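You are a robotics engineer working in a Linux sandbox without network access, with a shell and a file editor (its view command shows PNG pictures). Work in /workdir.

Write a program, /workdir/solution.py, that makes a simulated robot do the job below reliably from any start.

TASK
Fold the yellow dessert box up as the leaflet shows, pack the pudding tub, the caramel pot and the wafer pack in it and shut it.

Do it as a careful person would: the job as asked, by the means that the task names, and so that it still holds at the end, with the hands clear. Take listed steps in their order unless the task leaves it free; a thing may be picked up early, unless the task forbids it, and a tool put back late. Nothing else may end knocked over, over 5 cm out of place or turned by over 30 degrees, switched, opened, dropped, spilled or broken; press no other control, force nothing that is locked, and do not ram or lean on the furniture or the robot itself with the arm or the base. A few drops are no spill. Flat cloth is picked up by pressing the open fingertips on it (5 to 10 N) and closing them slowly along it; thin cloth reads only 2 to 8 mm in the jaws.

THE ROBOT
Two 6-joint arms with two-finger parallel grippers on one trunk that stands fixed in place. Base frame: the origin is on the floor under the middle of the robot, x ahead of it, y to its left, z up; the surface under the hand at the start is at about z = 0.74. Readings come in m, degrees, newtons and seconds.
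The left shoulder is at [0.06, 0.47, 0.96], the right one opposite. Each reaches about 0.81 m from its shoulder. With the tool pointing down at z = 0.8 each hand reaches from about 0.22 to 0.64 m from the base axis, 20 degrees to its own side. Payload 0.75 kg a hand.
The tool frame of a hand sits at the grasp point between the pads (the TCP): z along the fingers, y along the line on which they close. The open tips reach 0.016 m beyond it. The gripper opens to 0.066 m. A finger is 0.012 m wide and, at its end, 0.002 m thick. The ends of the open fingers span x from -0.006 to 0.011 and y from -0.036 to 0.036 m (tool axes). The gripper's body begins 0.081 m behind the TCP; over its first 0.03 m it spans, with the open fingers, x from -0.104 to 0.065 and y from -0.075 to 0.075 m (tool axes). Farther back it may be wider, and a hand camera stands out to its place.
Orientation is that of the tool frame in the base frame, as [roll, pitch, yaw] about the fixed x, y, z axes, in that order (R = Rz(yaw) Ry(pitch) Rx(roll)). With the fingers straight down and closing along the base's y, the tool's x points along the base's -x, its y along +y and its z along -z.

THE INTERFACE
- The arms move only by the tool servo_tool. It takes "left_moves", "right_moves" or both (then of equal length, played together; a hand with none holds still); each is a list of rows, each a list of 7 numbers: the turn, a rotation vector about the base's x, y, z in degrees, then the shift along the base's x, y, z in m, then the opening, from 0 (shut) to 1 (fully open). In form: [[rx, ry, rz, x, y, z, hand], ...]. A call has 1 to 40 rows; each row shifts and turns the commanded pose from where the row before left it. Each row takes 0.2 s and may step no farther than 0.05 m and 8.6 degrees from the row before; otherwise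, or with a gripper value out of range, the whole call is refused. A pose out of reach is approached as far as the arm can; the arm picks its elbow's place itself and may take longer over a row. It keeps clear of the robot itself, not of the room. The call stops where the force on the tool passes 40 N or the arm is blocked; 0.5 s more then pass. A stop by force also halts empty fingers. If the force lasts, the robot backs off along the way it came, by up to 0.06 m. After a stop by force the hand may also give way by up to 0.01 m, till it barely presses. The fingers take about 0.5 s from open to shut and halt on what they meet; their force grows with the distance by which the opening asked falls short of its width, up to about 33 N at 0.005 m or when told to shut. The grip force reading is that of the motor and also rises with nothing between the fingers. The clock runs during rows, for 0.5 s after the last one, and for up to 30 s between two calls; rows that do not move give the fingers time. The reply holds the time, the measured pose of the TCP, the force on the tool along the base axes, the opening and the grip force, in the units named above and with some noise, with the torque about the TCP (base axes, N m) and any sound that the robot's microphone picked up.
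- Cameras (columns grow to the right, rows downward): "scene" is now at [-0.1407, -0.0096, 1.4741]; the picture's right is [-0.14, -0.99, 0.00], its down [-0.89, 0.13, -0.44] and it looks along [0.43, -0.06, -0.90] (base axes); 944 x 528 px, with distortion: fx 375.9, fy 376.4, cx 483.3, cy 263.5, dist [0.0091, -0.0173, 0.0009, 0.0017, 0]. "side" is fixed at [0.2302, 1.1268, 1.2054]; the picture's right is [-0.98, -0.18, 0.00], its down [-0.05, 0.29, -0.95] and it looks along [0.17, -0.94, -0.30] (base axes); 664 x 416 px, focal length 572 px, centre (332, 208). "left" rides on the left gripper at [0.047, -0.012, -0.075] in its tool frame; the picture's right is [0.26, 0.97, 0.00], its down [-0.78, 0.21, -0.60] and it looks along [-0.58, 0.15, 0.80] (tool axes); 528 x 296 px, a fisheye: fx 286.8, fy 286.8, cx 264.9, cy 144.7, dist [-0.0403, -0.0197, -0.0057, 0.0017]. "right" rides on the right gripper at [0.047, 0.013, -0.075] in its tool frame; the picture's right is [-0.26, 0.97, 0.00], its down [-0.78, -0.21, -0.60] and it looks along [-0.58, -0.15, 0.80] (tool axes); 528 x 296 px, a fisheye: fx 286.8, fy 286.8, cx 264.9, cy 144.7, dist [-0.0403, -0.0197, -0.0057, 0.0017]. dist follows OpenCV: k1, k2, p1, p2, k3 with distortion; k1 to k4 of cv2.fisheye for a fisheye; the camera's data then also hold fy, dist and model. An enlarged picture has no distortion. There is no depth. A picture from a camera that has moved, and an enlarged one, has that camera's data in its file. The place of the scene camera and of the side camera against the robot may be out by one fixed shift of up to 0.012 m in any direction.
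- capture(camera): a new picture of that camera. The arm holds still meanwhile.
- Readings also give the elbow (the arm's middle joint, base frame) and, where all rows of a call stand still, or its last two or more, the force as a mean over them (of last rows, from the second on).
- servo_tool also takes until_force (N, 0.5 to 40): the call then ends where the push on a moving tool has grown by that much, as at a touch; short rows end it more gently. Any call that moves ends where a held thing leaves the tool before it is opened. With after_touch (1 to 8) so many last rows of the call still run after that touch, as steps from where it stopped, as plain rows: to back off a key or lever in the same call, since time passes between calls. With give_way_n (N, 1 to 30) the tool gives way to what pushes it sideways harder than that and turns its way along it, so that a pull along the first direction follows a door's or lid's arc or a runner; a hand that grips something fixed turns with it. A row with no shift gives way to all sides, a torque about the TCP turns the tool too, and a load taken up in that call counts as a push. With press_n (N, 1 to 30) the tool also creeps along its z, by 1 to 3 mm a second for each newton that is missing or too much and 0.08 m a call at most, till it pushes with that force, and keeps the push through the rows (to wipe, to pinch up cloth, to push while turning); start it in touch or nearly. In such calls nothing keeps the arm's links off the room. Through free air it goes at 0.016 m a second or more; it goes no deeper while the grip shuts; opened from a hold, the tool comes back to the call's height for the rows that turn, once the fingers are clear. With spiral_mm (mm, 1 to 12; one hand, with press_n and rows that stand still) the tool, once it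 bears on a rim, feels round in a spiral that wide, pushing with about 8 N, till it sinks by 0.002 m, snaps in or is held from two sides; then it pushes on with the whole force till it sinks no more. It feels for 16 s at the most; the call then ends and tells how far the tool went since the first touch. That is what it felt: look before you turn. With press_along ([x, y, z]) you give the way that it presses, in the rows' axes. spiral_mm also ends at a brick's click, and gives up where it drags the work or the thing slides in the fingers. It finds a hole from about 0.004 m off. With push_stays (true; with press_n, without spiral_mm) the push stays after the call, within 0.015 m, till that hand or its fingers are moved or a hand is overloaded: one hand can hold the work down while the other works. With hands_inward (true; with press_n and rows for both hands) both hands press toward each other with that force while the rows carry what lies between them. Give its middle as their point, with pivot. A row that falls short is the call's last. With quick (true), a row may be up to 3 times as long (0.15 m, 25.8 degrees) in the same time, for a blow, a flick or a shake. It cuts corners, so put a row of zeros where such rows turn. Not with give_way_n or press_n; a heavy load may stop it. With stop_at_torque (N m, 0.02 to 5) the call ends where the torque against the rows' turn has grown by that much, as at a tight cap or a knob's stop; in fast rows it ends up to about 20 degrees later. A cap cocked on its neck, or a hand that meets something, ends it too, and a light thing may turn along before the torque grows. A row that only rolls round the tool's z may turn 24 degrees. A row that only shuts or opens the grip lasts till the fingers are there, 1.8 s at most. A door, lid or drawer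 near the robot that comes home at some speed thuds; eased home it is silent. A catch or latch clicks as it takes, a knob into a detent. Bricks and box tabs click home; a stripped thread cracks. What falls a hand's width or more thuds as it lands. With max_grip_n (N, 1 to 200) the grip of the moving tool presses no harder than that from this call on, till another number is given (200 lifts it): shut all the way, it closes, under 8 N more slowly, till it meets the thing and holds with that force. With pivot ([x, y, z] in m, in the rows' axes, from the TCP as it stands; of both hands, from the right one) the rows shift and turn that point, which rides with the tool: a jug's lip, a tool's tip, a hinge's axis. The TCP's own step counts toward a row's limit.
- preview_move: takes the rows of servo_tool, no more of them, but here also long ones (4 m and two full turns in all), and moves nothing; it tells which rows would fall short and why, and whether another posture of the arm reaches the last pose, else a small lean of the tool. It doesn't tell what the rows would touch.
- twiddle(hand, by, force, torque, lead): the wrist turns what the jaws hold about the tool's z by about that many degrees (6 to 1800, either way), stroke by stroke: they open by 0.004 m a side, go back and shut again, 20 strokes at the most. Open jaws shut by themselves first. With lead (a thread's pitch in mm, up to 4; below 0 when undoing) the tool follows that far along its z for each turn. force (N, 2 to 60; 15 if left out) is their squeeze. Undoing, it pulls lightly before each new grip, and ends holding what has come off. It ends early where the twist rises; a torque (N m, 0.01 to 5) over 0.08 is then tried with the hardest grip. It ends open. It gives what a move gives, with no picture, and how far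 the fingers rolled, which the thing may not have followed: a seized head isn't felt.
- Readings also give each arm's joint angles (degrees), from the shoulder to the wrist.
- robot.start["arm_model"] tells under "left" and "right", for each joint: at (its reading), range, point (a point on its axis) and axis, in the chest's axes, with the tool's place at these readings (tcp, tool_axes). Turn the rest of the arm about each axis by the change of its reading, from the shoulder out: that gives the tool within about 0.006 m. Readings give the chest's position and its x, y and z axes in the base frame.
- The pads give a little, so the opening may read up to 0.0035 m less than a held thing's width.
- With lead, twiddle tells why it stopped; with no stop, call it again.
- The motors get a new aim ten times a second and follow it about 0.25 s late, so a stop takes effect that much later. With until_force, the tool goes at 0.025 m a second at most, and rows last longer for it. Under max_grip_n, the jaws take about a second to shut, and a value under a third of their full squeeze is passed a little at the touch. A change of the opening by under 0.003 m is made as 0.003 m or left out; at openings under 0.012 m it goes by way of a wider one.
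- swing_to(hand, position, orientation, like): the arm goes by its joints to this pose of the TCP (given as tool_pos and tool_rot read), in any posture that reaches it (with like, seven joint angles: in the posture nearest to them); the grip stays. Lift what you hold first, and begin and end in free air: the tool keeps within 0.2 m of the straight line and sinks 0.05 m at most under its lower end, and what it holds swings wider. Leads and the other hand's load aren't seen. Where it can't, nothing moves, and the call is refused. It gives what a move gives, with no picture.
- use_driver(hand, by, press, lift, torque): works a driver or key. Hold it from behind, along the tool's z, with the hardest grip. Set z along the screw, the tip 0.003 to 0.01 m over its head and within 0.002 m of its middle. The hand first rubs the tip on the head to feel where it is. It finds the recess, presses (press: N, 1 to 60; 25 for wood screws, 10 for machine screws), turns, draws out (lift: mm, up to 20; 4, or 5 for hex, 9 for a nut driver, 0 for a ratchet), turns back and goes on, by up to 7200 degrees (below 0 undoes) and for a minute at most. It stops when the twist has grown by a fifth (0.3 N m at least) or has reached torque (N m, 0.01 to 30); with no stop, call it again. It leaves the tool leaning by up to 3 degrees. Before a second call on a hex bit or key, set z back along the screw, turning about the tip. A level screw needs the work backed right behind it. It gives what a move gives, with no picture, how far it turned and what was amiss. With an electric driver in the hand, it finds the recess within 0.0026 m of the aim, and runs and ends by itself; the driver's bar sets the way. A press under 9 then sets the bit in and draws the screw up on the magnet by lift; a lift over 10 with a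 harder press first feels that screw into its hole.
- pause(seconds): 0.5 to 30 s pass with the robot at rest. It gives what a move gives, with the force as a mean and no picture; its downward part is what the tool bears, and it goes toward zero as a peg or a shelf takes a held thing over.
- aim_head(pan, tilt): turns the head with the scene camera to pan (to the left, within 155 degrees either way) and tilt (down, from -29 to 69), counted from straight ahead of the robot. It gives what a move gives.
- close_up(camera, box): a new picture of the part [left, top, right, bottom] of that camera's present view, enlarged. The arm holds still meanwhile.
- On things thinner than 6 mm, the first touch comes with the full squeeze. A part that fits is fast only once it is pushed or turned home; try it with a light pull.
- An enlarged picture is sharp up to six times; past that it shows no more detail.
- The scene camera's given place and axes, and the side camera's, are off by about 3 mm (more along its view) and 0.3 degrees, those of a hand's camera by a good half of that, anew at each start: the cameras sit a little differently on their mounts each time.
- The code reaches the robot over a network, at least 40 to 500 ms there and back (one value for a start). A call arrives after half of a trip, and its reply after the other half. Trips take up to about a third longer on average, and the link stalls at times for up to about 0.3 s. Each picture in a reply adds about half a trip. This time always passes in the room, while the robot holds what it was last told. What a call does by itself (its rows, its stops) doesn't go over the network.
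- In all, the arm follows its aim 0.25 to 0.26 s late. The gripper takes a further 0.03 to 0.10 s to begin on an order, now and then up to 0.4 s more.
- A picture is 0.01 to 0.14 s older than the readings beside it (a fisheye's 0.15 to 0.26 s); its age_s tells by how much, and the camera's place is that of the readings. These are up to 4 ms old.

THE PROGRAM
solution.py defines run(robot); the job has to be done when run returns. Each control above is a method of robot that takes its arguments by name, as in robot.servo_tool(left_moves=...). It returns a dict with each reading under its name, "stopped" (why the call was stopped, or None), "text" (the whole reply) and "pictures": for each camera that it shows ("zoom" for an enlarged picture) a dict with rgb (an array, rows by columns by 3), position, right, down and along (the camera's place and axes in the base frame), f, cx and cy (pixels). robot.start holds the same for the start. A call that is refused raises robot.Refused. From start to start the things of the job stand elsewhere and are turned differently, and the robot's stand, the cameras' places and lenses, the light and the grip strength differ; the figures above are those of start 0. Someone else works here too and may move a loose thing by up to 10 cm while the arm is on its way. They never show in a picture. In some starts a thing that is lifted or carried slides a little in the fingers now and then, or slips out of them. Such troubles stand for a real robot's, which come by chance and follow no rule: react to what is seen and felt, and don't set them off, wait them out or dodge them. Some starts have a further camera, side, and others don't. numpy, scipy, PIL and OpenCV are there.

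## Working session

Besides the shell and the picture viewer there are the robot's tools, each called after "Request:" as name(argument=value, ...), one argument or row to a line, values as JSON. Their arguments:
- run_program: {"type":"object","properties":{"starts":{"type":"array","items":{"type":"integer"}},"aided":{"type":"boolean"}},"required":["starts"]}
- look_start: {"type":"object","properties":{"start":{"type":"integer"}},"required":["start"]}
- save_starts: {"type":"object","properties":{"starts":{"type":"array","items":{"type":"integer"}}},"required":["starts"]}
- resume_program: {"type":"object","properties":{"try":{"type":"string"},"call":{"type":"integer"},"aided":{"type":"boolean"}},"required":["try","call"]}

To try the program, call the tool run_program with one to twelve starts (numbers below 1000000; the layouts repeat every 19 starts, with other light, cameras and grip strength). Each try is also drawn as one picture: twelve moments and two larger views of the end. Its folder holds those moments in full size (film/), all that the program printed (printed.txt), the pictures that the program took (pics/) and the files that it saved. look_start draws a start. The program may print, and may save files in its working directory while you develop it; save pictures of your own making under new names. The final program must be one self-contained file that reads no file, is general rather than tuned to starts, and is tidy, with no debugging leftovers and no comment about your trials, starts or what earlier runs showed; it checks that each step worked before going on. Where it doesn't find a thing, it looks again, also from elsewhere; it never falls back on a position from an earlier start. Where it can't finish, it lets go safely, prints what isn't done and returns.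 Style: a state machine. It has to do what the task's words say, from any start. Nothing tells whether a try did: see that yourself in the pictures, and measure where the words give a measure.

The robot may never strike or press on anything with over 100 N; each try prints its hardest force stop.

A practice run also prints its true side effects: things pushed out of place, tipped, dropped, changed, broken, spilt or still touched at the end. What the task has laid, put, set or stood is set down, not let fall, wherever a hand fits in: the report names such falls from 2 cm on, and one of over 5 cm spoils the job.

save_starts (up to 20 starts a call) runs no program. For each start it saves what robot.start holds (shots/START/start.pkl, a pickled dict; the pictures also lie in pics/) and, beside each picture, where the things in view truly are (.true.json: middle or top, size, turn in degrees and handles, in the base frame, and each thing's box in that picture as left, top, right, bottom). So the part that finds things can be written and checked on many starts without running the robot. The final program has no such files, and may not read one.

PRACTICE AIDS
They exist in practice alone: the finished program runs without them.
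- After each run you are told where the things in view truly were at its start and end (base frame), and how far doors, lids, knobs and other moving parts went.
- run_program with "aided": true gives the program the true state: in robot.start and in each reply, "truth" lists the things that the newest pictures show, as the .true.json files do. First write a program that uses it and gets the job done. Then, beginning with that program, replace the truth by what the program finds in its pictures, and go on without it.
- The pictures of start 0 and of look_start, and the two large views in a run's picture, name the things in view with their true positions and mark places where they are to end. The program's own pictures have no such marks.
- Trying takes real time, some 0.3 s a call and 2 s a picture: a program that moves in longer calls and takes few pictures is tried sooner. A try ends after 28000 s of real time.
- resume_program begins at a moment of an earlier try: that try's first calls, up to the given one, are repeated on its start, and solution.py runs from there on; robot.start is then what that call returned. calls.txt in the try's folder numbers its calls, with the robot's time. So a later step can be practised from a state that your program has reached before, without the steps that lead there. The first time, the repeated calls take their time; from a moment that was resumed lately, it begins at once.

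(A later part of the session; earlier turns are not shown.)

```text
The box is folded, packed and shut.

start 211: the program ran to its end; ended at 466 s after 226 calls; force stops 0; side effects: none; picture: runs/107_start211/film.png
truly, at the start (base frame, m): yellow dessert box middle [0.442, -0.164, 0.757], turned 180.0 degrees; pudding tub middle [0.337, 0.179, 0.772], turned -54.0 degrees; yellow dessert box inside top [0.442, -0.165, 0.759], turned 180.0 degrees; caramel pot middle [0.503, 0.067, 0.772], turned -61.0 degrees; wafer pack middle [0.466, 0.203, 0.772], turned 122.0 degrees; yellow dessert box right side middle [0.327, -0.163, 0.757], turned to 0.0 degrees (shut 90.0, open 0.0); yellow dessert box right front ear middle [0.327, -0.071, 0.757], turned to -0.0 degrees (shut 90.0, open 0.0); yellow dessert box right back ear middle [0.327, -0.254, 0.757], turned to 0.0 degrees (shut 90.0, open 0.0); yellow dessert box front wall middle [0.442, -0.073, 0.757], turned to -0.0 degrees (shut 90.0, open 0.0); yellow dessert box wall top middle [0.442, -0.045, 0.757], turned to -0.0 degrees (shut 90.0, open 0.0); white prep board middle [0.442, -0.165, 0.748], turned -90.0 degrees; yellow dessert box inner wall middle [0.443, -0.019, 0.757], turned to 0.0 degrees (shut 90.0, open 0.0); yellow dessert box back wall middle [0.442, -0.254, 0.757], turned to -0.0 degrees (shut 90.0, open 0.0); yellow dessert box right lid wing middle [0.337, -0.343, 0.757], turned to 0.0 degrees (shut 90.0, open 0.0); yellow dessert box lid middle [0.442, -0.34, 0.757], turned to 0.0 degrees (shut 90.0, open 0.0); yellow dessert box left side middle [0.558, -0.164, 0.757], turned to 0.0 degrees (shut 90.0, open 0.0)
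truly, at the end (base frame, m): yellow dessert box middle [0.406, -0.076, 0.757], turned 180.0 degrees; pudding tub middle [0.35, 0.298, 0.756], turned -51.0 degrees; yellow dessert box inside top [0.406, -0.078, 0.759], turned 180.0 degrees; caramel pot middle [0.55, 0.291, 0.756], turned -62.0 degrees; wafer pack middle [0.46, 0.291, 0.756], turned 122.0 degrees; yellow dessert box lid flap middle [0.404, -0.333, 0.757], turned to 0.0 degrees (shut 90.0, open 0.0); yellow dessert box right lid wing middle [0.3, -0.255, 0.758], turned to 0.0 degrees (shut 90.0, open 0.0); yellow dessert box lid middle [0.405, -0.252, 0.757], turned to -0.0 degrees (shut 90.0, open 0.0); yellow dessert box left lid wing middle [0.51, -0.256, 0.757], turned to 0.0 degrees (shut 90.0, open 0.0); yellow dessert box right back ear middle [0.29, -0.166, 0.758], turned to 0.1 degrees (shut 90.0, open 0.0); yellow dessert box back wall middle [0.406, -0.167, 0.757], turned to 0.0 degrees (shut 90.0, open 0.0); white prep board middle [0.442, -0.165, 0.748], turned -90.0 degrees; yellow dessert box left back ear middle [0.521, -0.167, 0.758], turned to 0.0 degrees (shut 90.0, open 0.0); yellow dessert box right side middle [0.29, -0.075, 0.758], turned to 0.0 degrees (shut 90.0, open 0.0); yellow dessert box inner wall middle [0.407, 0.069, 0.758], turned to 0.0 degrees (shut 90.0, open 0.0)
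truly, parts that move: yellow dessert box right side turns from 90 (shut) to 0 (open) degrees: 0 at the start, 0 to 0 on the way, 0 at the end; yellow dessert box right front ear turns from 90 (shut) to 0 (open) degrees: -0 at the start, -0 to -0 on the way, 0 at the end; yellow dessert box right back ear turns from 90 (shut) to 0 (open) degrees: 0 at the start, 0 to 0.1 on the way, 0.1 at the end; yellow dessert box front wall turns from 90 (shut) to 0 (open) degrees: -0 at the start, -0 to -0 on the way, 0 at the end; yellow dessert box wall top turns from 90 (shut) to 0 (open) degrees: -0 at the start, -0 to -0 on the way, 0 at the end; yellow dessert box inner wall turns from 90 (shut) to 0 (open) degrees: 0 at the start, 0 to 0 on the way, 0 at the end; yellow dessert box back wall turns from 90 (shut) to 0 (open) degrees: -0 at the start, -0 to -0 on the way, 0 at the end; yellow dessert box right lid wing turns from 90 (shut) to 0 (open) degrees: 0 at the start, 0 to 0 on the way, 0 at the end
clear_space: the pudding tub is no longer where it was
calibrate_again: the pictures of the blank do not agree
calibrate_again: the pictures of the blank do not agree
calibrate_again: the pictures of the blank do not agree
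Not done: calibrate again and all that follows (3 tries to calibrate were not enough).
```

```bash
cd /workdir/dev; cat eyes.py
```

```text
# ---- Looking ----

class Eyes(Rig):
    """The robot with what it knows of the things in front of it."""

    def __init__(self, robot):
        super().__init__(robot)
        self.calibration, self.scene = Calibration(), None
        self.box, self.board, self.table_end, self.goods = None, None, None, {}
        self.loose = []  # the creases that may have moved since the last look

    def picture(self, camera):
        return View(self.call('capture', camera=camera)['pictures'][camera])

    def hand_picture(self, arm):
        view = self.picture(arm.name)
        view.joints = self.joints(arm) - arm.offset
        return view.moved(*arm.camera(view.joints, arm.errors))

    def close_up(self, points, corrected=True):
        """An enlarged picture from the scene camera that shows all these points."""
        error = self.calibration.errors('scene')
        pixels = self.scene.nudged(error).project(points)
        part = np.r_[np.maximum(pixels.min(0) - 8, 0), np.minimum(pixels.max(0) + 8, self.scene.size)]
        view = View(self.call('close_up', camera='scene', box=part.tolist())['pictures']['zoom'])
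        return view.nudged(error) if corrected else view

    def search_blank(self):
        """Turn the head until it shows the flat blank."""
        for pan, tilt in (0, 54), (-25, 50), (25, 50), (0, 40):
            self.call('aim_head', pan=pan, tilt=tilt)
            self.scene = self.picture('scene')
            self.box = find_blank(self.scene)
            if self.box:
                return
        raise Setback('the flat box is nowhere to be seen')

    def calibrate(self):
        """Let all three cameras look at the flat blank, and learn from it where they and the hands truly are."""
        shots = [(None, self.close_up(self.box.corners(), corrected=False))]
        for arm in self.left, self.right:
            for pose in viewpoints(arm, self.box, View(self.robot.start['pictures'][arm.name])):
                self.go(arm, pose, wait=6)
                shots.append((arm, self.hand_picture(arm)))
            park(self, arm)
        self.box = self.calibration.refine(self.box, shots)
        for arm in self.left, self.right:
            arm.correct(self.calibration.errors(arm.name))

    def look_at_board(self):
        """Find the board, and how far beyond its left end the table goes."""
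        self.scene = self.picture('scene')
        view = self.scene.nudged(self.calibration.errors('scene'))
        xs, ys = self.box.x + np.arange(-0.12, 0.12, 0.008), self.box.y + np.arange(-0.3, 0.2, 0.008)
        board = find_solid(view, BOARD, xs, ys, np.arange(-8, 9, 2), level(TABLE_TOP))
        if board.score < 0.5:
            raise Setback('the board is not to be seen')
        self.board, beyond, R = board, BOARD_HALF[1] + np.arange(0.045, 0.3, 0.004), turn(Z, board.yaw)
        points = level_grid(np.arange(-0.15, 0.15, 0.005), beyond, 0) @ R.T + board.foot
        edge = np.percentile(edge_strength(view, edge_field(view, 1.5), points, R[:, 0]), 40, axis=0)
        self.table_end = beyond[np.argmax(edge > min(0.3, 0.8 * edge.max()))]

    def on_board(self, xy):
        """A place along the board's own axes."""
        return (xy[..., :2] - self.board.foot[:2]) @ turn(Z, self.board.yaw)[:2, :2]

    def floor(self, xy, margin=0):
        """The height of what lies under a place, with the board taken larger by a margin."""
        return np.where((np.abs(self.on_board(xy)) < BOARD_HALF + margin).all(-1), BOARD_TOP, TABLE_TOP)

    def look_at_box(self):
        """Measure where the box is and how far its loose creases are bent."""
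        for margin in 0.01, 0.04, 0.1:
            corners = self.box.corners()
            view = self.close_up(np.vstack([corners + margin * d for d in (X, -X, Y, -Y)]))
            self.box, misfit = fit_box(view, self.box, self.loose)
            if misfit[0] < 0.03 and view.sees(view.project(self.box.corners())).all():
                return
        if misfit[0] > 0.07:
            raise Setback('the box does not look as it should')

    def find(self, view, name, xs, ys, floor, lying=False):
        solid = GOODS[name]
        yaws = np.arange(0, 360, 30) if lying else [0] if solid.round else np.arange(0, 180, 15)
        return find_solid(view, solid, xs, ys, yaws, floor, lying)

    def find_again(self, view, name, reach=0.016, needed=0.6):
        """A thing near the place where it was seen last, or None."""
        last, span = self.goods[name], np.arange(-reach, reach + 0.001, 0.004)
        place = self.find(view, name, last.foot[0] + span, last.foot[1] + span, level(last.foot[2]), last.lying)
        return place if place.score > min(needed, 0.85 * last.score) else None

    def find_anywhere(self, view, name, xs, ys):
        """A thing in the tray, whose walls hide some of it, or around it, standing or lying; or None."""
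        def floor(xy):
            height = self.floor(xy, 0.002)
            return np.where(height == self.floor(xy, GOODS[name].width / 2 - 0.006), height, np.nan)

        areas, found = [(xs, ys, floor, 0.6, 0)], [(0, None)]
        if self.box.bends['rim'] > 45:
            inside = self.box.x + np.arange(-0.072, 0.073, 0.004), self.box.y + np.arange(-0.048, 0.045, 0.004)
            areas.append((*inside, level(BOARD_TOP + 0.003), 0.42, 0.1))
        for *area, needed, hidden in areas:
            place = self.find(view, name, *area)
            if GOODS[name].round and place.score < 0.68:
                place = max(place, self.find(view, name, *area, lying=True), key=lambda p: p.score - 0.08 * p.lying)
            if place.score > needed:
                found.append((place.score + hidden, place))
        return max(found, key=lambda f: f[0])[1]

    def look_at_goods(self):
        """Find the three things, with the left hand's camera if the scene camera doesn't show one."""
        x, y, _ = self.board.foot
        xs, ys = np.arange(x - 0.22, x + 0.22, 0.004), np.arange(self.box.y - 0.07, y + self.table_end, 0.004)
        view = self.close_up(np.vstack([level_grid(xs[[0, -1]], ys[[0, -1]], z).reshape(-1, 3) for z in (TABLE_TOP, BOARD_TOP + 0.04)]))
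        found = {name: name in self.goods and self.find_again(view, name) or self.find_anywhere(view, name, xs, ys) for name in GOODS}
        for y in np.linspace(max(self.box.y + 0.05, 0), ys[-1] - 0.05, 3):
            if all(found.values()):
                break
            self.go(self.left, dict(p=np.array([0.4, y, 0.97]), R=leaning(-X, Y, 37)), wait=6)
            view = self.hand_picture(self.left)
            found = {name: place or self.find_anywhere(view, name, xs, ys) for name, place in found.items()}
        park(self, self.left)
        self.goods = {name: place for name, place in found.items() if place}
```

```bash
cd /workdir/dev; cat vision.py
```

```text
# ---- Vision ----

class View:
    """One picture with its lens and pose."""

    def __init__(self, picture):
        self.rgb = np.asarray(picture['rgb'], np.float32)
        self.p = np.array(picture['position'], float)
        self.R = Rot.from_matrix(np.array([picture['right'], picture['down'], picture['along']], float).T).as_matrix()
        self.f = np.array([picture['f'], picture.get('fy', picture['f'])], float)
        self.centre = np.array([picture['cx'], picture['cy']], float) - 0.5
        self.dist, self.fisheye = picture.get('dist'), picture.get('model') == 'fisheye'
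        self.size = np.array(self.rgb.shape[1::-1])

    def moved(self, p, R):
        other = copy.copy(self)
        other.p, other.R = p, R
        return other

    def nudged(self, change):
        return self.moved(self.p + change[:3], exp_rot(change[3:]) @ self.R)

    def project(self, points):
        Q = (np.asarray(points) - self.p) @ self.R
        if self.fisheye:
            r = np.hypot(Q[..., :1], Q[..., 1:2]) + 1e-12
            t = np.minimum(np.arctan2(r, Q[..., 2:]), 1.3)
            xy = Q[..., :2] * t * np.polyval([*self.dist[::-1], 1], t * t) / r
        else:
            xy = Q[..., :2] / np.maximum(Q[..., 2:], 1e-3)
            if self.dist is not None:
                k1, k2, p1, p2, k3 = self.dist
                s = np.minimum((xy * xy).sum(-1, keepdims=True), 2.5)
                xy = xy * (1 + s * (k1 + s * (k2 + s * k3)) + 2 * xy @ [[p2], [p1]]) + s * [p2, p1]
        return xy * self.f + self.centre

    def sees(self, pixels, margin=3):
        return ((pixels >= margin) & (pixels <= self.size - 1 - margin)).all(-1)

    def across(self, points, out, along):
        """The pixels of points on edges, and the directions in the picture that cross the edges outward."""
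        pixels = self.project(points)
        normal = (self.project(points + 0.001 * along) - pixels)[:, ::-1] * [1, -1]
        normal *= np.sign(((self.project(points + 0.001 * out) - pixels) * normal).sum(1, keepdims=True))
        return pixels, normal / (np.linalg.norm(normal, axis=1, keepdims=True) + 1e-12)


def sample(image, pixels):
    """The values of an image between its pixels."""
    flat = np.float32(pixels).reshape(-1, 2)
    rows = np.resize(flat, (len(flat) // 1000 + 1, 1000, 2))
    values = cv2.remap(image, rows, None, cv2.INTER_LINEAR, borderMode=cv2.BORDER_REPLICATE)
    return values.reshape(-1, *image.shape[2:])[:len(flat)].reshape(pixels.shape[:-1] + image.shape[2:])


def yellowness(rgb):
    return np.minimum(rgb[..., 0], 1.3 * rgb[..., 1]) - rgb[..., 2]


def is_card(rgb):
    return yellowness(rgb) > 0.45 * rgb[..., 0] + 6


def find_blank(view):
    """The flat blank that best fits the yellow in a picture, or None."""
    x, y, cell = np.arange(0.1, 0.85, 0.004), np.arange(-0.75, 0.65, 0.004), 0.004
    pixels = view.project(level_grid(x, y, BOARD_TOP))
    seen = np.float32(is_card(sample(view.rgb, pixels)) & view.sees(pixels))
    seen, span, best = np.pad(seen, 40), np.arange(-80, 81) * cell, (0, None)
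    for yaw in range(-180, 180, 3):
        shape = np.float32(panel_at(level_grid(span, span, 0) @ turn(Z, yaw)) >= 0)
        fit = cv2.matchTemplate(seen, 2 * shape - cv2.dilate(shape, np.ones((9, 9))), cv2.TM_CCORR) / shape.sum()
        i, j = np.unravel_index(fit.argmax(), fit.shape)
        best = max(best, (fit[i, j], Box(x[0] + (i + 40) * cell, y[0] + (j + 40) * cell, yaw)), key=lambda b: b[0])
    return best[1] if best[0] > 0.7 else None


def outline_edges(view, points, out, reach):
    """Where the picture turns from card to something bright, near each point of an outline."""
    pixels, normal = view.across(points, out, cross(Z, out))
    steps = np.arange(-reach - 3, reach + 3.1, 0.5)
    line = pixels[:, None] + steps[:, None] * normal[:, None]
    yellow, beyond = yellowness(sample(view.rgb, line)), sample(view.rgb, line + 4 * normal[:, None]).max(2)[:, 6:-6]
    inside, drop, slope = yellow[:, 2:-10], yellow[:, 2:-10] - yellow[:, 10:-2], yellow[:, 4:-8] - yellow[:, 8:-4]
    strength = slope * ((drop > 0.55 * inside) & (drop > 30) & (beyond > 0.6 * inside) & view.sees(line[:, 6:-6]))
    i, j = np.arange(len(points)), strength.argmax(1)
    good = (strength[i, j] > 0) & (j > 0) & (j < strength.shape[1] - 1)
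    a, b, c = (slope[i, np.clip(j + k, 0, slope.shape[1] - 1)] for k in (-1, 0, 1))
    offset = steps[6 + j] + 0.25 * np.clip((a - c) / np.minimum(a - 2 * b + c, -1e-6), -1, 1)
    return good, (pixels + offset[:, None] * normal)[good], normal[good]


def sight(view, box, reaches):
    """The pose from which the flat blank looks as in a picture, and the weights of that pose's six parts; or None."""
    points, out = box.outline()
    change, scale = np.zeros(6), np.repeat([0.01, 0.06], 3)
    for reach in reaches:
        good, found, normal = outline_edges(view.nudged(change), points, out, reach)
        if good.sum() < 50:
            return None
        fit = least_squares(lambda c: np.r_[((view.nudged(c).project(points[good]) - found) * normal).sum(1), c / scale * reach / 6],
                            change, loss='cauchy', f_scale=max(0.4, reach / 6), x_scale=scale, xtol=1e-4, ftol=1e-4)
        change = fit.x
    if np.sum(np.abs(fit.fun) < 0.8) < max(50, 0.6 * good.sum()):
        return None
    spread = 0.3 * np.linalg.inv(fit.jac.T @ fit.jac) + np.diag(np.repeat([0.0002, 0.0005], 3) ** 2)
    return view.nudged(change), np.linalg.cholesky(np.linalg.inv(spread)).T


class Calibration:
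    """The errors of the scene camera and of both arms, as far as pictures of the flat blank have shown them."""

    # How large the errors may be: first for a hand (see Arm.correct), then for the blank, the scene camera and both hands.
    HAND = np.r_[np.radians([1.2, 0.8, 0.8, 3, 2.5, 3]), 0.007, 0.007, 0.003, 0.007, 0.007, [0.0015] * 3, [0.0035] * 3]
    SPREAD = np.r_[0.03, 0.03, 0.1, [0.008] * 3, [0.005] * 3, HAND, HAND]
    PARTS = {'blank': np.arange(3), 'scene': np.arange(3, 9), 'left': np.arange(9, 26), 'right': np.arange(26, 43)}

    def __init__(self):
        self.mean, self.covariance = np.zeros(43), np.eye(43)

    def errors(self, part, x=None):
        return ((self.mean if x is None else x) * self.SPREAD)[self.PARTS[part]]

    def refine(self, box, shots):
        """Take in pictures, each with the arm that took it or None, and tell where the blank lies."""
        origin = box.at(0, 0)

        def posed(arm, view, x):
            """The picture with its pose against the blank as first guessed."""
            view = view.moved(*arm.camera(view.joints, self.errors(arm.name, x))) if arm else view.nudged(self.errors('scene', x))
            shift = self.errors('blank', x)
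            back = exp_rot(-shift[2] * Z)
            return view.moved(origin + back @ (view.p - origin - shift * [1, 1, 0]), back @ view.R)

        def misfit(arm, view, seen, weights, x):
            view = posed(arm, view, x)
            return weights @ np.r_[view.p - seen.p, log_rot(view.R @ seen.R.T)]

        x, known, steps = self.mean, np.linalg.inv(self.covariance), 0.01 * np.eye(43)
        for reaches in (40, 28, 18, 10, 5, 3, 3), (12, 6, 4, 3, 3):
            sights = [(arm, view, *found) for arm, view in shots if (found := sight(posed(arm, view, x), box, reaches))]
            for softness in 300, 30, 10, 5, 5:
                H, g, agreeing = known, known @ (x - self.mean), []
                for one in sights:
                    camera = one[0].name if one[0] else 'scene'
                    e, J = misfit(*one, x), np.zeros((6, 43))
                    for i in *self.PARTS['blank'], *self.PARTS[camera]:
                        J[:, i] = (misfit(*one, x + steps[i]) - e) / 0.01
                    weight = 1 / (1 + e @ e / softness ** 2)
                    H, g = H + weight * J.T @ J, g + weight * J.T @ e
                    agreeing += [camera] * int(e @ e < 8 ** 2)
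                x = x - np.linalg.solve(H, g)
        if 'scene' not in agreeing or min(agreeing.count('left'), agreeing.count('right')) < 4:
            raise Setback('the pictures of the blank do not agree')
        self.mean[3:], self.covariance[3:, 3:] = x[3:], np.linalg.inv(H)[3:, 3:]
        shift = self.errors('blank', x)
        return Box(box.x + shift[0], box.y + shift[1], box.yaw + np.degrees(shift[2]))


def viewpoints(arm, box, view, count=8):
    """Poses, unlike each other, from which a hand's camera sees much of the blank."""
    points, side, found = box.outline()[0], arm.side, []
    leans = (Z, 0), (side * Y, 22), (side * Y, 45), (-X, 25), (side * Y - X, 35)
    for yaw, (towards, lean), v in itertools.product(range(0, 360, 30), leans, (90, -10, -120)):
        R = leaning(turn(Z, yaw) @ Y, towards, lean)
        axes = R @ arm.mount[1]
        gaze = unit(axes[:, 2] - 0.2 * axes[:, 1])
        eye = box.at(0, v) - 0.25 * gaze
        p = eye - R @ arm.mount[0]
        wrist = p - HAND_LENGTH * R[:, 2]
        if p[2] < BOARD_TOP + 0.085 or min(p[0], wrist[0]) < 0.27 or max(p[0], wrist[0]) > box.x + 0.1:
            continue
        if arm.chain.slack(p, R) > 0.015 and view.sees(view.moved(eye, axes).project(points)).sum() > 110:
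            q, miss = arm.chain.posture(p, R)
            if miss < 1e-4 and abs(q[3]) < 1.5 and 0.4 < q[4] < 2.1 and abs(q[5]) < 2.9:
                found.append((q, dict(p=p, R=R)))
    chosen = found[:1]
    while len(chosen) < min(count, len(found)):
        chosen.append(max(found, key=lambda f: min(np.linalg.norm((f[0] - c[0]) * [2, 2, 2, 2, 2, 0.7]) for c in chosen)))
    return [pose for _, pose in sorted(chosen, key=lambda c: c[0][5])]


def edge_field(view, blur):
    """The strength and the doubled direction of the picture's edges; strong and faint ones count nearly alike."""
    image = cv2.GaussianBlur(np.log(view.rgb + 20), (0, 0), 1.1)
    gx, gy = (cv2.Sobel(image, cv2.CV_32F, *d, scale=1 / 8) for d in ((1, 0), (0, 1)))
    xx, xy, yy = (gx * gx).sum(2), (gx * gy).sum(2), (gy * gy).sum(2)
    strength = np.sqrt(xx + yy) + 1e-6
    field = np.dstack([xx - yy, 2 * xy]) / (strength * (strength + 0.012))[..., None]
    return cv2.GaussianBlur(field, (0, 0), blur)


def edge_strength(view, field, points, along):
    """How clearly a picture shows edges that run along these directions through these points."""
    pixels = view.project(points)
    dx, dy = np.moveaxis(view.project(points + 0.001 * along / np.linalg.norm(along, axis=-1, keepdims=True)) - pixels, -1, 0)
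    across = (sample(field, pixels) * np.stack([dy * dy - dx * dx, -2 * dx * dy], -1)).sum(-1) / (dx * dx + dy * dy + 1e-12)
    return across * view.sees(pixels)


def climb(score, x, steps):
    """Go on to the best of the neighbouring points for as long as one is better; score takes many points at once."""
    moves = np.array(list(itertools.product((0, -1, 1), repeat=len(x)))) * steps
    for _ in range(12):
        scores = score(x + moves)
        x = x + moves[scores.argmax()]
        if not scores.argmax():
            break
    return scores.max(), x


def ring(radius):
    a = np.arange(24) * np.pi / 12
    return radius * np.c_[np.cos(a), np.sin(a)]


def oblong(length, width, parts):
    corners = np.array([[1, 1], [-1, 1], [-1, -1], [1, -1]]) * [length / 2, width / 2]
    return np.vstack([np.linspace(a, b, round(parts * np.linalg.norm(b - a) / length), endpoint=False)
                      for a, b in zip(corners, np.roll(corners, -1, 0))])


class Solid:
    """A convex thing with a flat top, and points along its edges with the two faces that meet there."""

    def __init__(self, outline, taper, height, coloured):
        self.outline, self.taper, self.height, self.coloured = outline, taper, height, coloured
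        self.radius, self.width = np.linalg.norm(outline, axis=1).max(), np.ptp(outline[:, 1])
        self.round = self.width > 1.99 * self.radius
        up = np.tile(Z, (len(outline), 1))
        top, bottom = np.c_[outline, up[:, 2] * height / 2], np.c_[outline * taper, -up[:, 2] * height / 2]
        along = np.roll(top, -1, 0) - top
        side = np.cross(along, top - bottom)
        edges = [(top + along / 2, along, up, side), (bottom + taper * along / 2, along, -up, side)]
        edges += [(bottom + t * (top - bottom), top - bottom, side, np.roll(side, 1, 0)) for t in np.linspace(0.1, 0.9, 6)]
        self.places, self.along, *self.faces = map(np.vstack, zip(*edges))
        self.on_rim = np.arange(len(self.places)) < 2 * len(outline)

    def stance(self, lying):
        """How it is turned when it stands or lies, and how high its middle is then."""
        tip = np.arctan2(self.radius * (1 - self.taper), self.height)
        return (turn(Y, 90 - np.degrees(tip)), self.radius * (1 + self.taper) / 2 * np.cos(tip)) if lying else (np.eye(3), self.height / 2)

    def surface(self, place):
        stance, lift = self.stance(place.lying)
        points = np.vstack([self.places * [k, k, 1] for k in (1, 0.7, 0.3)])
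        return points @ (turn(Z, place.yaw) @ stance).T + place.foot + lift * Z

    def match(self, view, field, centres, turns):
        """How well the picture's edges bear out each of these poses, from 0 to 1."""
        eye = np.einsum('ni,nij->nj', view.p - centres, turns)
        a, b = (eye @ face.T > (face * self.places).sum(1) for face in self.faces)
        n, k = np.nonzero((a != b) | (a & self.on_rim))
        points, along = (np.einsum('nij,nj->ni', turns[n], v[k]) for v in (self.places, self.along))
        strengths = edge_strength(view, field, points + centres[n], along)
        return np.bincount(n, strengths, len(centres)) / np.maximum(np.bincount(n, None, len(centres)), 1)


def balanced(rgb):
    """A picture without its colour cast, which shows in the palest parts that are not burnt out."""
    pale = np.where(rgb.max(-1) < 250, rgb.min(-1), 0)
    white = np.median(rgb[pale >= np.percentile(pale, 80)], axis=0) + 1
    return rgb * white.mean() / white


def is_teal(rgb):
    return np.minimum(rgb[..., 1], 1.6 * rgb[..., 2]) > 1.2 * rgb[..., 0] + 4


def is_brown(rgb):
    return (2 * rgb[..., 1] < rgb[..., 0] + rgb[..., 2]) & (rgb[..., 0] > 1.6 * rgb[..., 2] + 4)


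def is_pale(rgb):
    return rgb.min(-1) > np.maximum(0.62 * rgb.max(-1), 65)


BOARD_HALF = np.array([0.165, 0.4])
BOARD = Solid(oblong(*2 * BOARD_HALF, 12), 1, BOARD_TOP - TABLE_TOP, is_pale)
GOODS = {'wafer pack': Solid(oblong(0.07, 0.04, 10), 1, 0.032, is_teal),
         'caramel pot': Solid(ring(0.02), 0.77, 0.033, is_brown),
         'pudding tub': Solid(ring(0.027), 0.82, 0.033, is_pale)}
Place = collections.namedtuple('Place', 'foot yaw lying score')


def level(height):
    return lambda xy: np.full(len(xy), height)


def find_solid(view, solid, xs, ys, yaws, floor, lying=False):
    """The place, among those of a grid and near them, where a thing fits a picture best.
    floor gives the height under a point, or NaN where the thing cannot stand."""
    stance, lift = solid.stance(lying)
    cell, yaw_step = xs[1] - xs[0], yaws[1] - yaws[0] if len(yaws) > 1 else 0

    def feet(poses):
        return np.c_[poses[:, :2], floor(poses[:, :2])]

    def turns(poses):
        return Rot.from_rotvec(poses[:, 2:] * Z, degrees=True).as_matrix() @ stance

    def score(field):
        return lambda poses: solid.match(view, field, feet(poses) + lift * Z, turns(poses))

    grid = level_grid(xs, ys, 0).reshape(-1, 3)
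    centres = feet(grid) + lift * Z
    pixels, scale = view.project(centres), view.f[0] / np.linalg.norm(np.nanmean(centres, 0) - view.p)
    coloured = cv2.GaussianBlur(np.float32(solid.coloured(balanced(view.rgb))), (0, 0), 0.007 * scale)
    grid = grid[view.sees(pixels) & ((sample(coloured, pixels) > 0.3) | (solid is BOARD))]
    if not len(grid):
        return Place(None, 0, lying, 0)
    coarse, middling, fine = (score(edge_field(view, blur)) for blur in (0.5 * cell * scale, 0.25 * cell * scale, 0.7))
    poses = np.vstack([grid + yaw * Z for yaw in yaws])
    scores, found = np.concatenate([coarse(part) for part in np.array_split(poses, len(poses) // 3000 + 1)]), []
    for _ in range(6):
        x = poses[scores.argmax()]
        scores[np.abs(poses - x)[:, :2].max(1) < 1.5 * cell] = -1
        for stage, part in (middling, 0.5), (fine, 0.25), (fine, 0.1):
            best, x = climb(stage, x, part * np.array([cell, cell, yaw_step]))
        found.append(Place(feet(x[None])[0], x[2], lying, best))
    return max(found, key=lambda place: place.score)


class Likeness:
    """How well a shape of the box explains the yellow faces and the dark cut edges in a picture."""

    def __init__(self, view):
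        self.view, self.scale = view, view.f[0] / np.linalg.norm(view.p - [0.42, -0.1, BOARD_TOP]) / 1000
        rgb = cv2.GaussianBlur(view.rgb, (0, 0), 0.6)
        card = np.clip((yellowness(rgb) / (rgb[..., 0] + 12) - 0.38) / 0.2, -1, 1)
        self.card = cv2.resize(card * np.clip((rgb[..., 0] - 35) / 40, 0, 1), None, fx=0.5, fy=0.5, interpolation=cv2.INTER_AREA)
        around = cv2.morphologyEx(rgb[..., 0], cv2.MORPH_CLOSE, np.ones((int(2.5 * self.scale) * 2 + 1,) * 2))
        dark = np.maximum((around - rgb[..., 0]) / (around + 40) - 0.06, 0)
        self.dark = {blur: cv2.GaussianBlur(dark, (0, 0), blur * self.scale) * blur for blur in (1.2, 2.5)}

    def cover(self, places):
        mask = np.zeros(self.card.shape, np.uint8)
        faces = [outline @ R.T + t + 0.0015 * R[:, 2] * np.sign((self.view.p - t) @ R[:, 2]) for outline, (R, t) in zip(OUTLINES, places)]
        pixels = np.int32((self.view.project(np.vstack(faces)) - 0.5) * 8 + 0.5)
        for corners in np.split(pixels, np.cumsum([len(face) for face in faces])[:-1]):
            cv2.fillPoly(mask, [corners], 1, shift=4)
        return mask

    def score(self, box, blur):
        """The area in square mm that speaks for this shape."""
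        places = box.places()
        R, t = map(np.array, zip(*places))
        points = np.einsum('nij,nj->ni', R[EDGE_PANEL], EDGE_PLACE) + t[EDGE_PANEL]
        facing = np.einsum('nij,nj->ni', R[EDGE_PANEL], EDGE_OUT) @ unit(self.view.p - box.at(0, -60))
        points, facing = points[facing > 0.1], facing[facing > 0.1]
        local, eye = (points - t[:, None]) @ R, (self.view.p - t[:, None]) @ R
        share = local[..., 2:] / (local[..., 2:] - eye[..., 2:] + 1e-9)
        behind = (local[..., 2] * np.sign(eye[..., 2]) < -0.001) & (panel_at(local + share * (eye - local)) == np.arange(len(R))[:, None])
        dark = sample(self.dark[blur], self.view.project(points))
        return (self.card * self.cover(places)).sum() * 4 / self.scale ** 2 + 60 * (dark * np.minimum(facing, 0.5) * 2) @ ~behind.any(0)

    def misfit(self, box):
        """The share of the yellow near the box that lies outside this shape, and of the shape that is not yellow."""
        cover = self.cover(box.places())
        near = cv2.dilate(cover, np.ones((int(15 * self.scale),) * 2))
        return np.array([((self.card > 0.5) & (near > cover)).sum(), ((self.card < -0.5) & (cover > 0)).sum()]) / max(cover.sum(), 1)


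def fit_box(view, box, creases):
    """The place of the box, and the bends of these creases, that best explain a picture; and the misfit."""
    likeness, guess = Likeness(view), np.array([1000 * box.x, 1000 * box.y, 2 * box.yaw, *(box.bends[c] / 1.5 for c in creases)])
    random, single = np.random.default_rng(0), np.eye(len(guess))
    least = np.array([-20 * ('ear' in c[0]) - 8 * (c == 'flap') for c in creases])
    moves = list(single) + [(single[3 + creases.index(PANELS[c][0])] - k * single[3 + i]) for i, c in enumerate(creases)
                            if PANELS[c][0] in creases and c in ('rim', 'inner', 'lid', 'flap') for k in (1, 2)]

    def shape(x):
        return Box(x[0] / 1000, x[1] / 1000, x[2] / 2, {**box.bends, **dict(zip(creases, 1.5 * x[3:]))})

    def value(x, blur):
        return likeness.score(shape(x), blur) - np.abs(x - guess).sum() - 100 * np.maximum(least - x[3:], 0).sum()

    def scan(x, blur):
        for i in range(3, len(x)):
            x = max([x, *(x + (np.arange(0, 90, 3.0) - x[i])[:, None] * single[i])], key=lambda y: value(y, blur))
        return x

    def improve(x, blur, steps, moves=moves):
        best = value(x, blur)
        for step in steps:
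            for _ in range(8):
                before = best
                for move, sign in itertools.product(moves, (1, -1)):
                    while (tried := value(x + sign * step * move, blur)) > best:
                        best, x = tried, x + sign * step * move
                if best < before + 2:
                    break
        return x

    found = []
    for share in 1, 0.55, 1.2:
        x = improve(np.r_[guess[:3], share * guess[3:]], 2.5, (16, 6, 3), single[:3])
        found.append(improve(improve(scan(improve(x, 2.5, (8, 3)), 2.5), 2.5, (3,)), 1.2, (1.5,)))
    for _ in range(10):
        x = max(found, key=lambda x: value(x, 1.2)) + random.normal(size=len(guess)) * np.r_[3, 3, 3, [12] * len(creases)]
        found.append(improve(improve(x, 2.5, (8, 3)), 1.2, (1.5,)))
    x = improve(scan(max(found, key=lambda x: value(x, 1.2)), 1.2), 1.2, (1.5, 0.7, 0.35))
    return shape(x), likeness.misfit(shape(x))


def lid_is_flush(view, box):
    """Whether a lid that is sunk between the walls explains a picture better than one that is a little ajar."""
    likeness = Likeness(view)

    def score(ajar):
        bends, place = {**box.bends, 'back': 87.5, 'lid': 93.5 - ajar, 'flap': 86 + ajar}, np.array([box.x, box.y, box.yaw])
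        for step in 1, 0.4:
            best, place = climb(lambda places: np.array([likeness.score(Box(*p, bends), 1.2) for p in places]),
                                place, step * np.array([0.001, 0.001, 0.5]))
        return best

    return score(0) > max(score(5), score(9), score(14))
```

```bash
cd /workdir/dev; ls ../runs/107_start206/pics | tr '\n' ' ' | cut -c1-2500; echo; cat ../runs/107_start206/calls.txt | grep -v servo | tail -80 | tr '\n' ';'; cat ../runs/107_start206/pics/$(ls ../runs/107_start206/pics | grep left.json | tail -1)
```

```text
000_left.json 000_left.png 000_right.json 000_right.png 000_scene.json 000_scene.png 000_side.json 000_side.png 005_scene.json 005_scene.png 006_zoom.json 006_zoom.png 009_left.json 009_left.png 011_left.json 011_left.png 014_left.json 014_left.png 017_left.json 017_left.png 020_left.json 020_left.png 022_left.json 022_left.png 025_left.json 025_left.png 027_left.json 027_left.png 032_right.json 032_right.png 034_right.json 034_right.png 037_right.json 037_right.png 040_right.json 040_right.png 042_right.json 042_right.png 045_right.json 045_right.png 047_right.json 047_right.png 050_right.json 050_right.png 052_scene.json 052_scene.png 053_zoom.json 053_zoom.png 054_zoom.json 054_zoom.png 057_left.json 057_left.png 074_zoom.json 074_zoom.png 075_zoom.json 075_zoom.png 078_left.json 078_left.png 100_zoom.json 100_zoom.png 101_zoom.json 101_zoom.png 104_left.json 104_left.png 126_zoom.json 126_zoom.png 127_zoom.json 127_zoom.png 134_zoom.json 134_zoom.png 135_zoom.json 135_zoom.png 136_zoom.json 136_zoom.png 139_left.json 139_left.png 141_left.json 141_left.png 143_left.json 143_left.png 146_left.json 146_left.png 148_left.json 148_left.png 150_left.json 150_left.png 152_left.json 152_left.png 155_left.json 155_left.png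 158_right.json 158_right.png 161_right.json 161_right.png 163_right.json 163_right.png 165_right.json 165_right.png 167_right.json 167_right.png 170_right.json 170_right.png 172_right.json 172_right.png 174_right.json 174_right.png 176_zoom.json 176_zoom.png 177_zoom.json 177_zoom.png 180_left.json 180_left.png 182_left.json 182_left.png 184_left.json 184_left.png 186_left.json 186_left.png 189_left.json 189_left.png 191_left.json 191_left.png 193_left.json 193_left.png 195_left.json 195_left.png 199_right.json 199_right.png 201_right.json 201_right.png 203_right.json 203_right.png 205_right.json 205_right.png 207_right.json 207_right.png 210_right.json 210_right.png 212_right.json 212_right.png 214_right.json 214_right.png 216_zoom.json 216_zoom.png 217_zoom.json 217_zoom.png 220_left.json 220_left.png 222_left.json 222_left.png 224_left.json 224_left.png 226_left.json 226_left.png 228_left.json 228_left.png 231_left.json 231_left.png 233_left.json 233_left.png 235_left.json 235_left.png 238_right.json 238_right.png 241_right.json 241_right.png 243_right.json 243_right.png 245_right.json 245_right.png 247_right.json 247_right.png 249_right.json 249_right.png 251_right.json 251_right.png 254_right.json 254_right.png 256_zoom.json 256_zoom.pn

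15 34.6 s capture;17 38.9 s capture;19 44.0 s capture;21 48.7 s capture;24 60.5 s capture;26 64.6 s capture;28 69.5 s capture;30 74.6 s capture;32 79.1 s capture;34 83.6 s capture;36 88.3 s capture;38 93.0 s capture;40 97.4 s capture;41 98.7 s close_up;42 99.4 s close_up;44 104.6 s capture;58 130.3 s close_up;59 130.9 s close_up;61 137.4 s capture;80 167.8 s close_up;81 168.5 s close_up;83 177.0 s capture;102 211.1 s close_up;103 211.7 s close_up;109 225.3 s close_up;110 225.9 s close_up;111 226.7 s close_up;113 235.0 s capture;115 239.7 s capture;117 244.0 s capture;119 249.3 s capture;121 253.6 s capture;123 257.8 s capture;125 261.7 s capture;127 266.9 s capture;130 277.8 s capture;132 282.1 s capture;134 285.9 s capture;136 289.9 s capture;138 295.1 s capture;140 299.3 s capture;142 303.4 s capture;144 308.5 s capture;146 313.1 s close_up;147 313.7 s close_up;149 321.9 s capture;151 326.6 s capture;153 330.9 s capture;155 336.1 s capture;157 340.4 s capture;159 344.8 s capture;161 348.7 s capture;163 353.8 s capture;166 364.8 s capture;168 369.1 s capture;170 372.8 s capture;172 376.8 s capture;174 381.9 s capture;176 386.2 s capture;178 390.3 s capture;180 395.4 s capture;182 399.8 s close_up;183 400.5 s close_up;185 408.7 s capture;187 413.4 s capture;189 417.7 s capture;191 422.9 s capture;193 427.2 s capture;195 431.4 s capture;197 435.3 s capture;199 440.4 s capture;202 451.4 s capture;204 455.7 s capture;206 459.4 s capture;208 463.5 s capture;210 468.6 s capture;212 472.8 s capture;214 476.9 s capture;216 482.0 s capture;218 486.6 s close_up;{"position": [0.5045, 0.1829, 0.8903], "right": [0.205, -0.7312, 0.6506], "down": [-0.7687, 0.2912, 0.5694], "along": [-0.6059, -0.6169, -0.5024], "f": 286.8, "cx": 264.9, "cy": 144.7, "fy": 286.8, "dist": [-0.0403, -0.0197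, -0.0057, 0.0017], "model": "fisheye", "age_s": 0.17}
```

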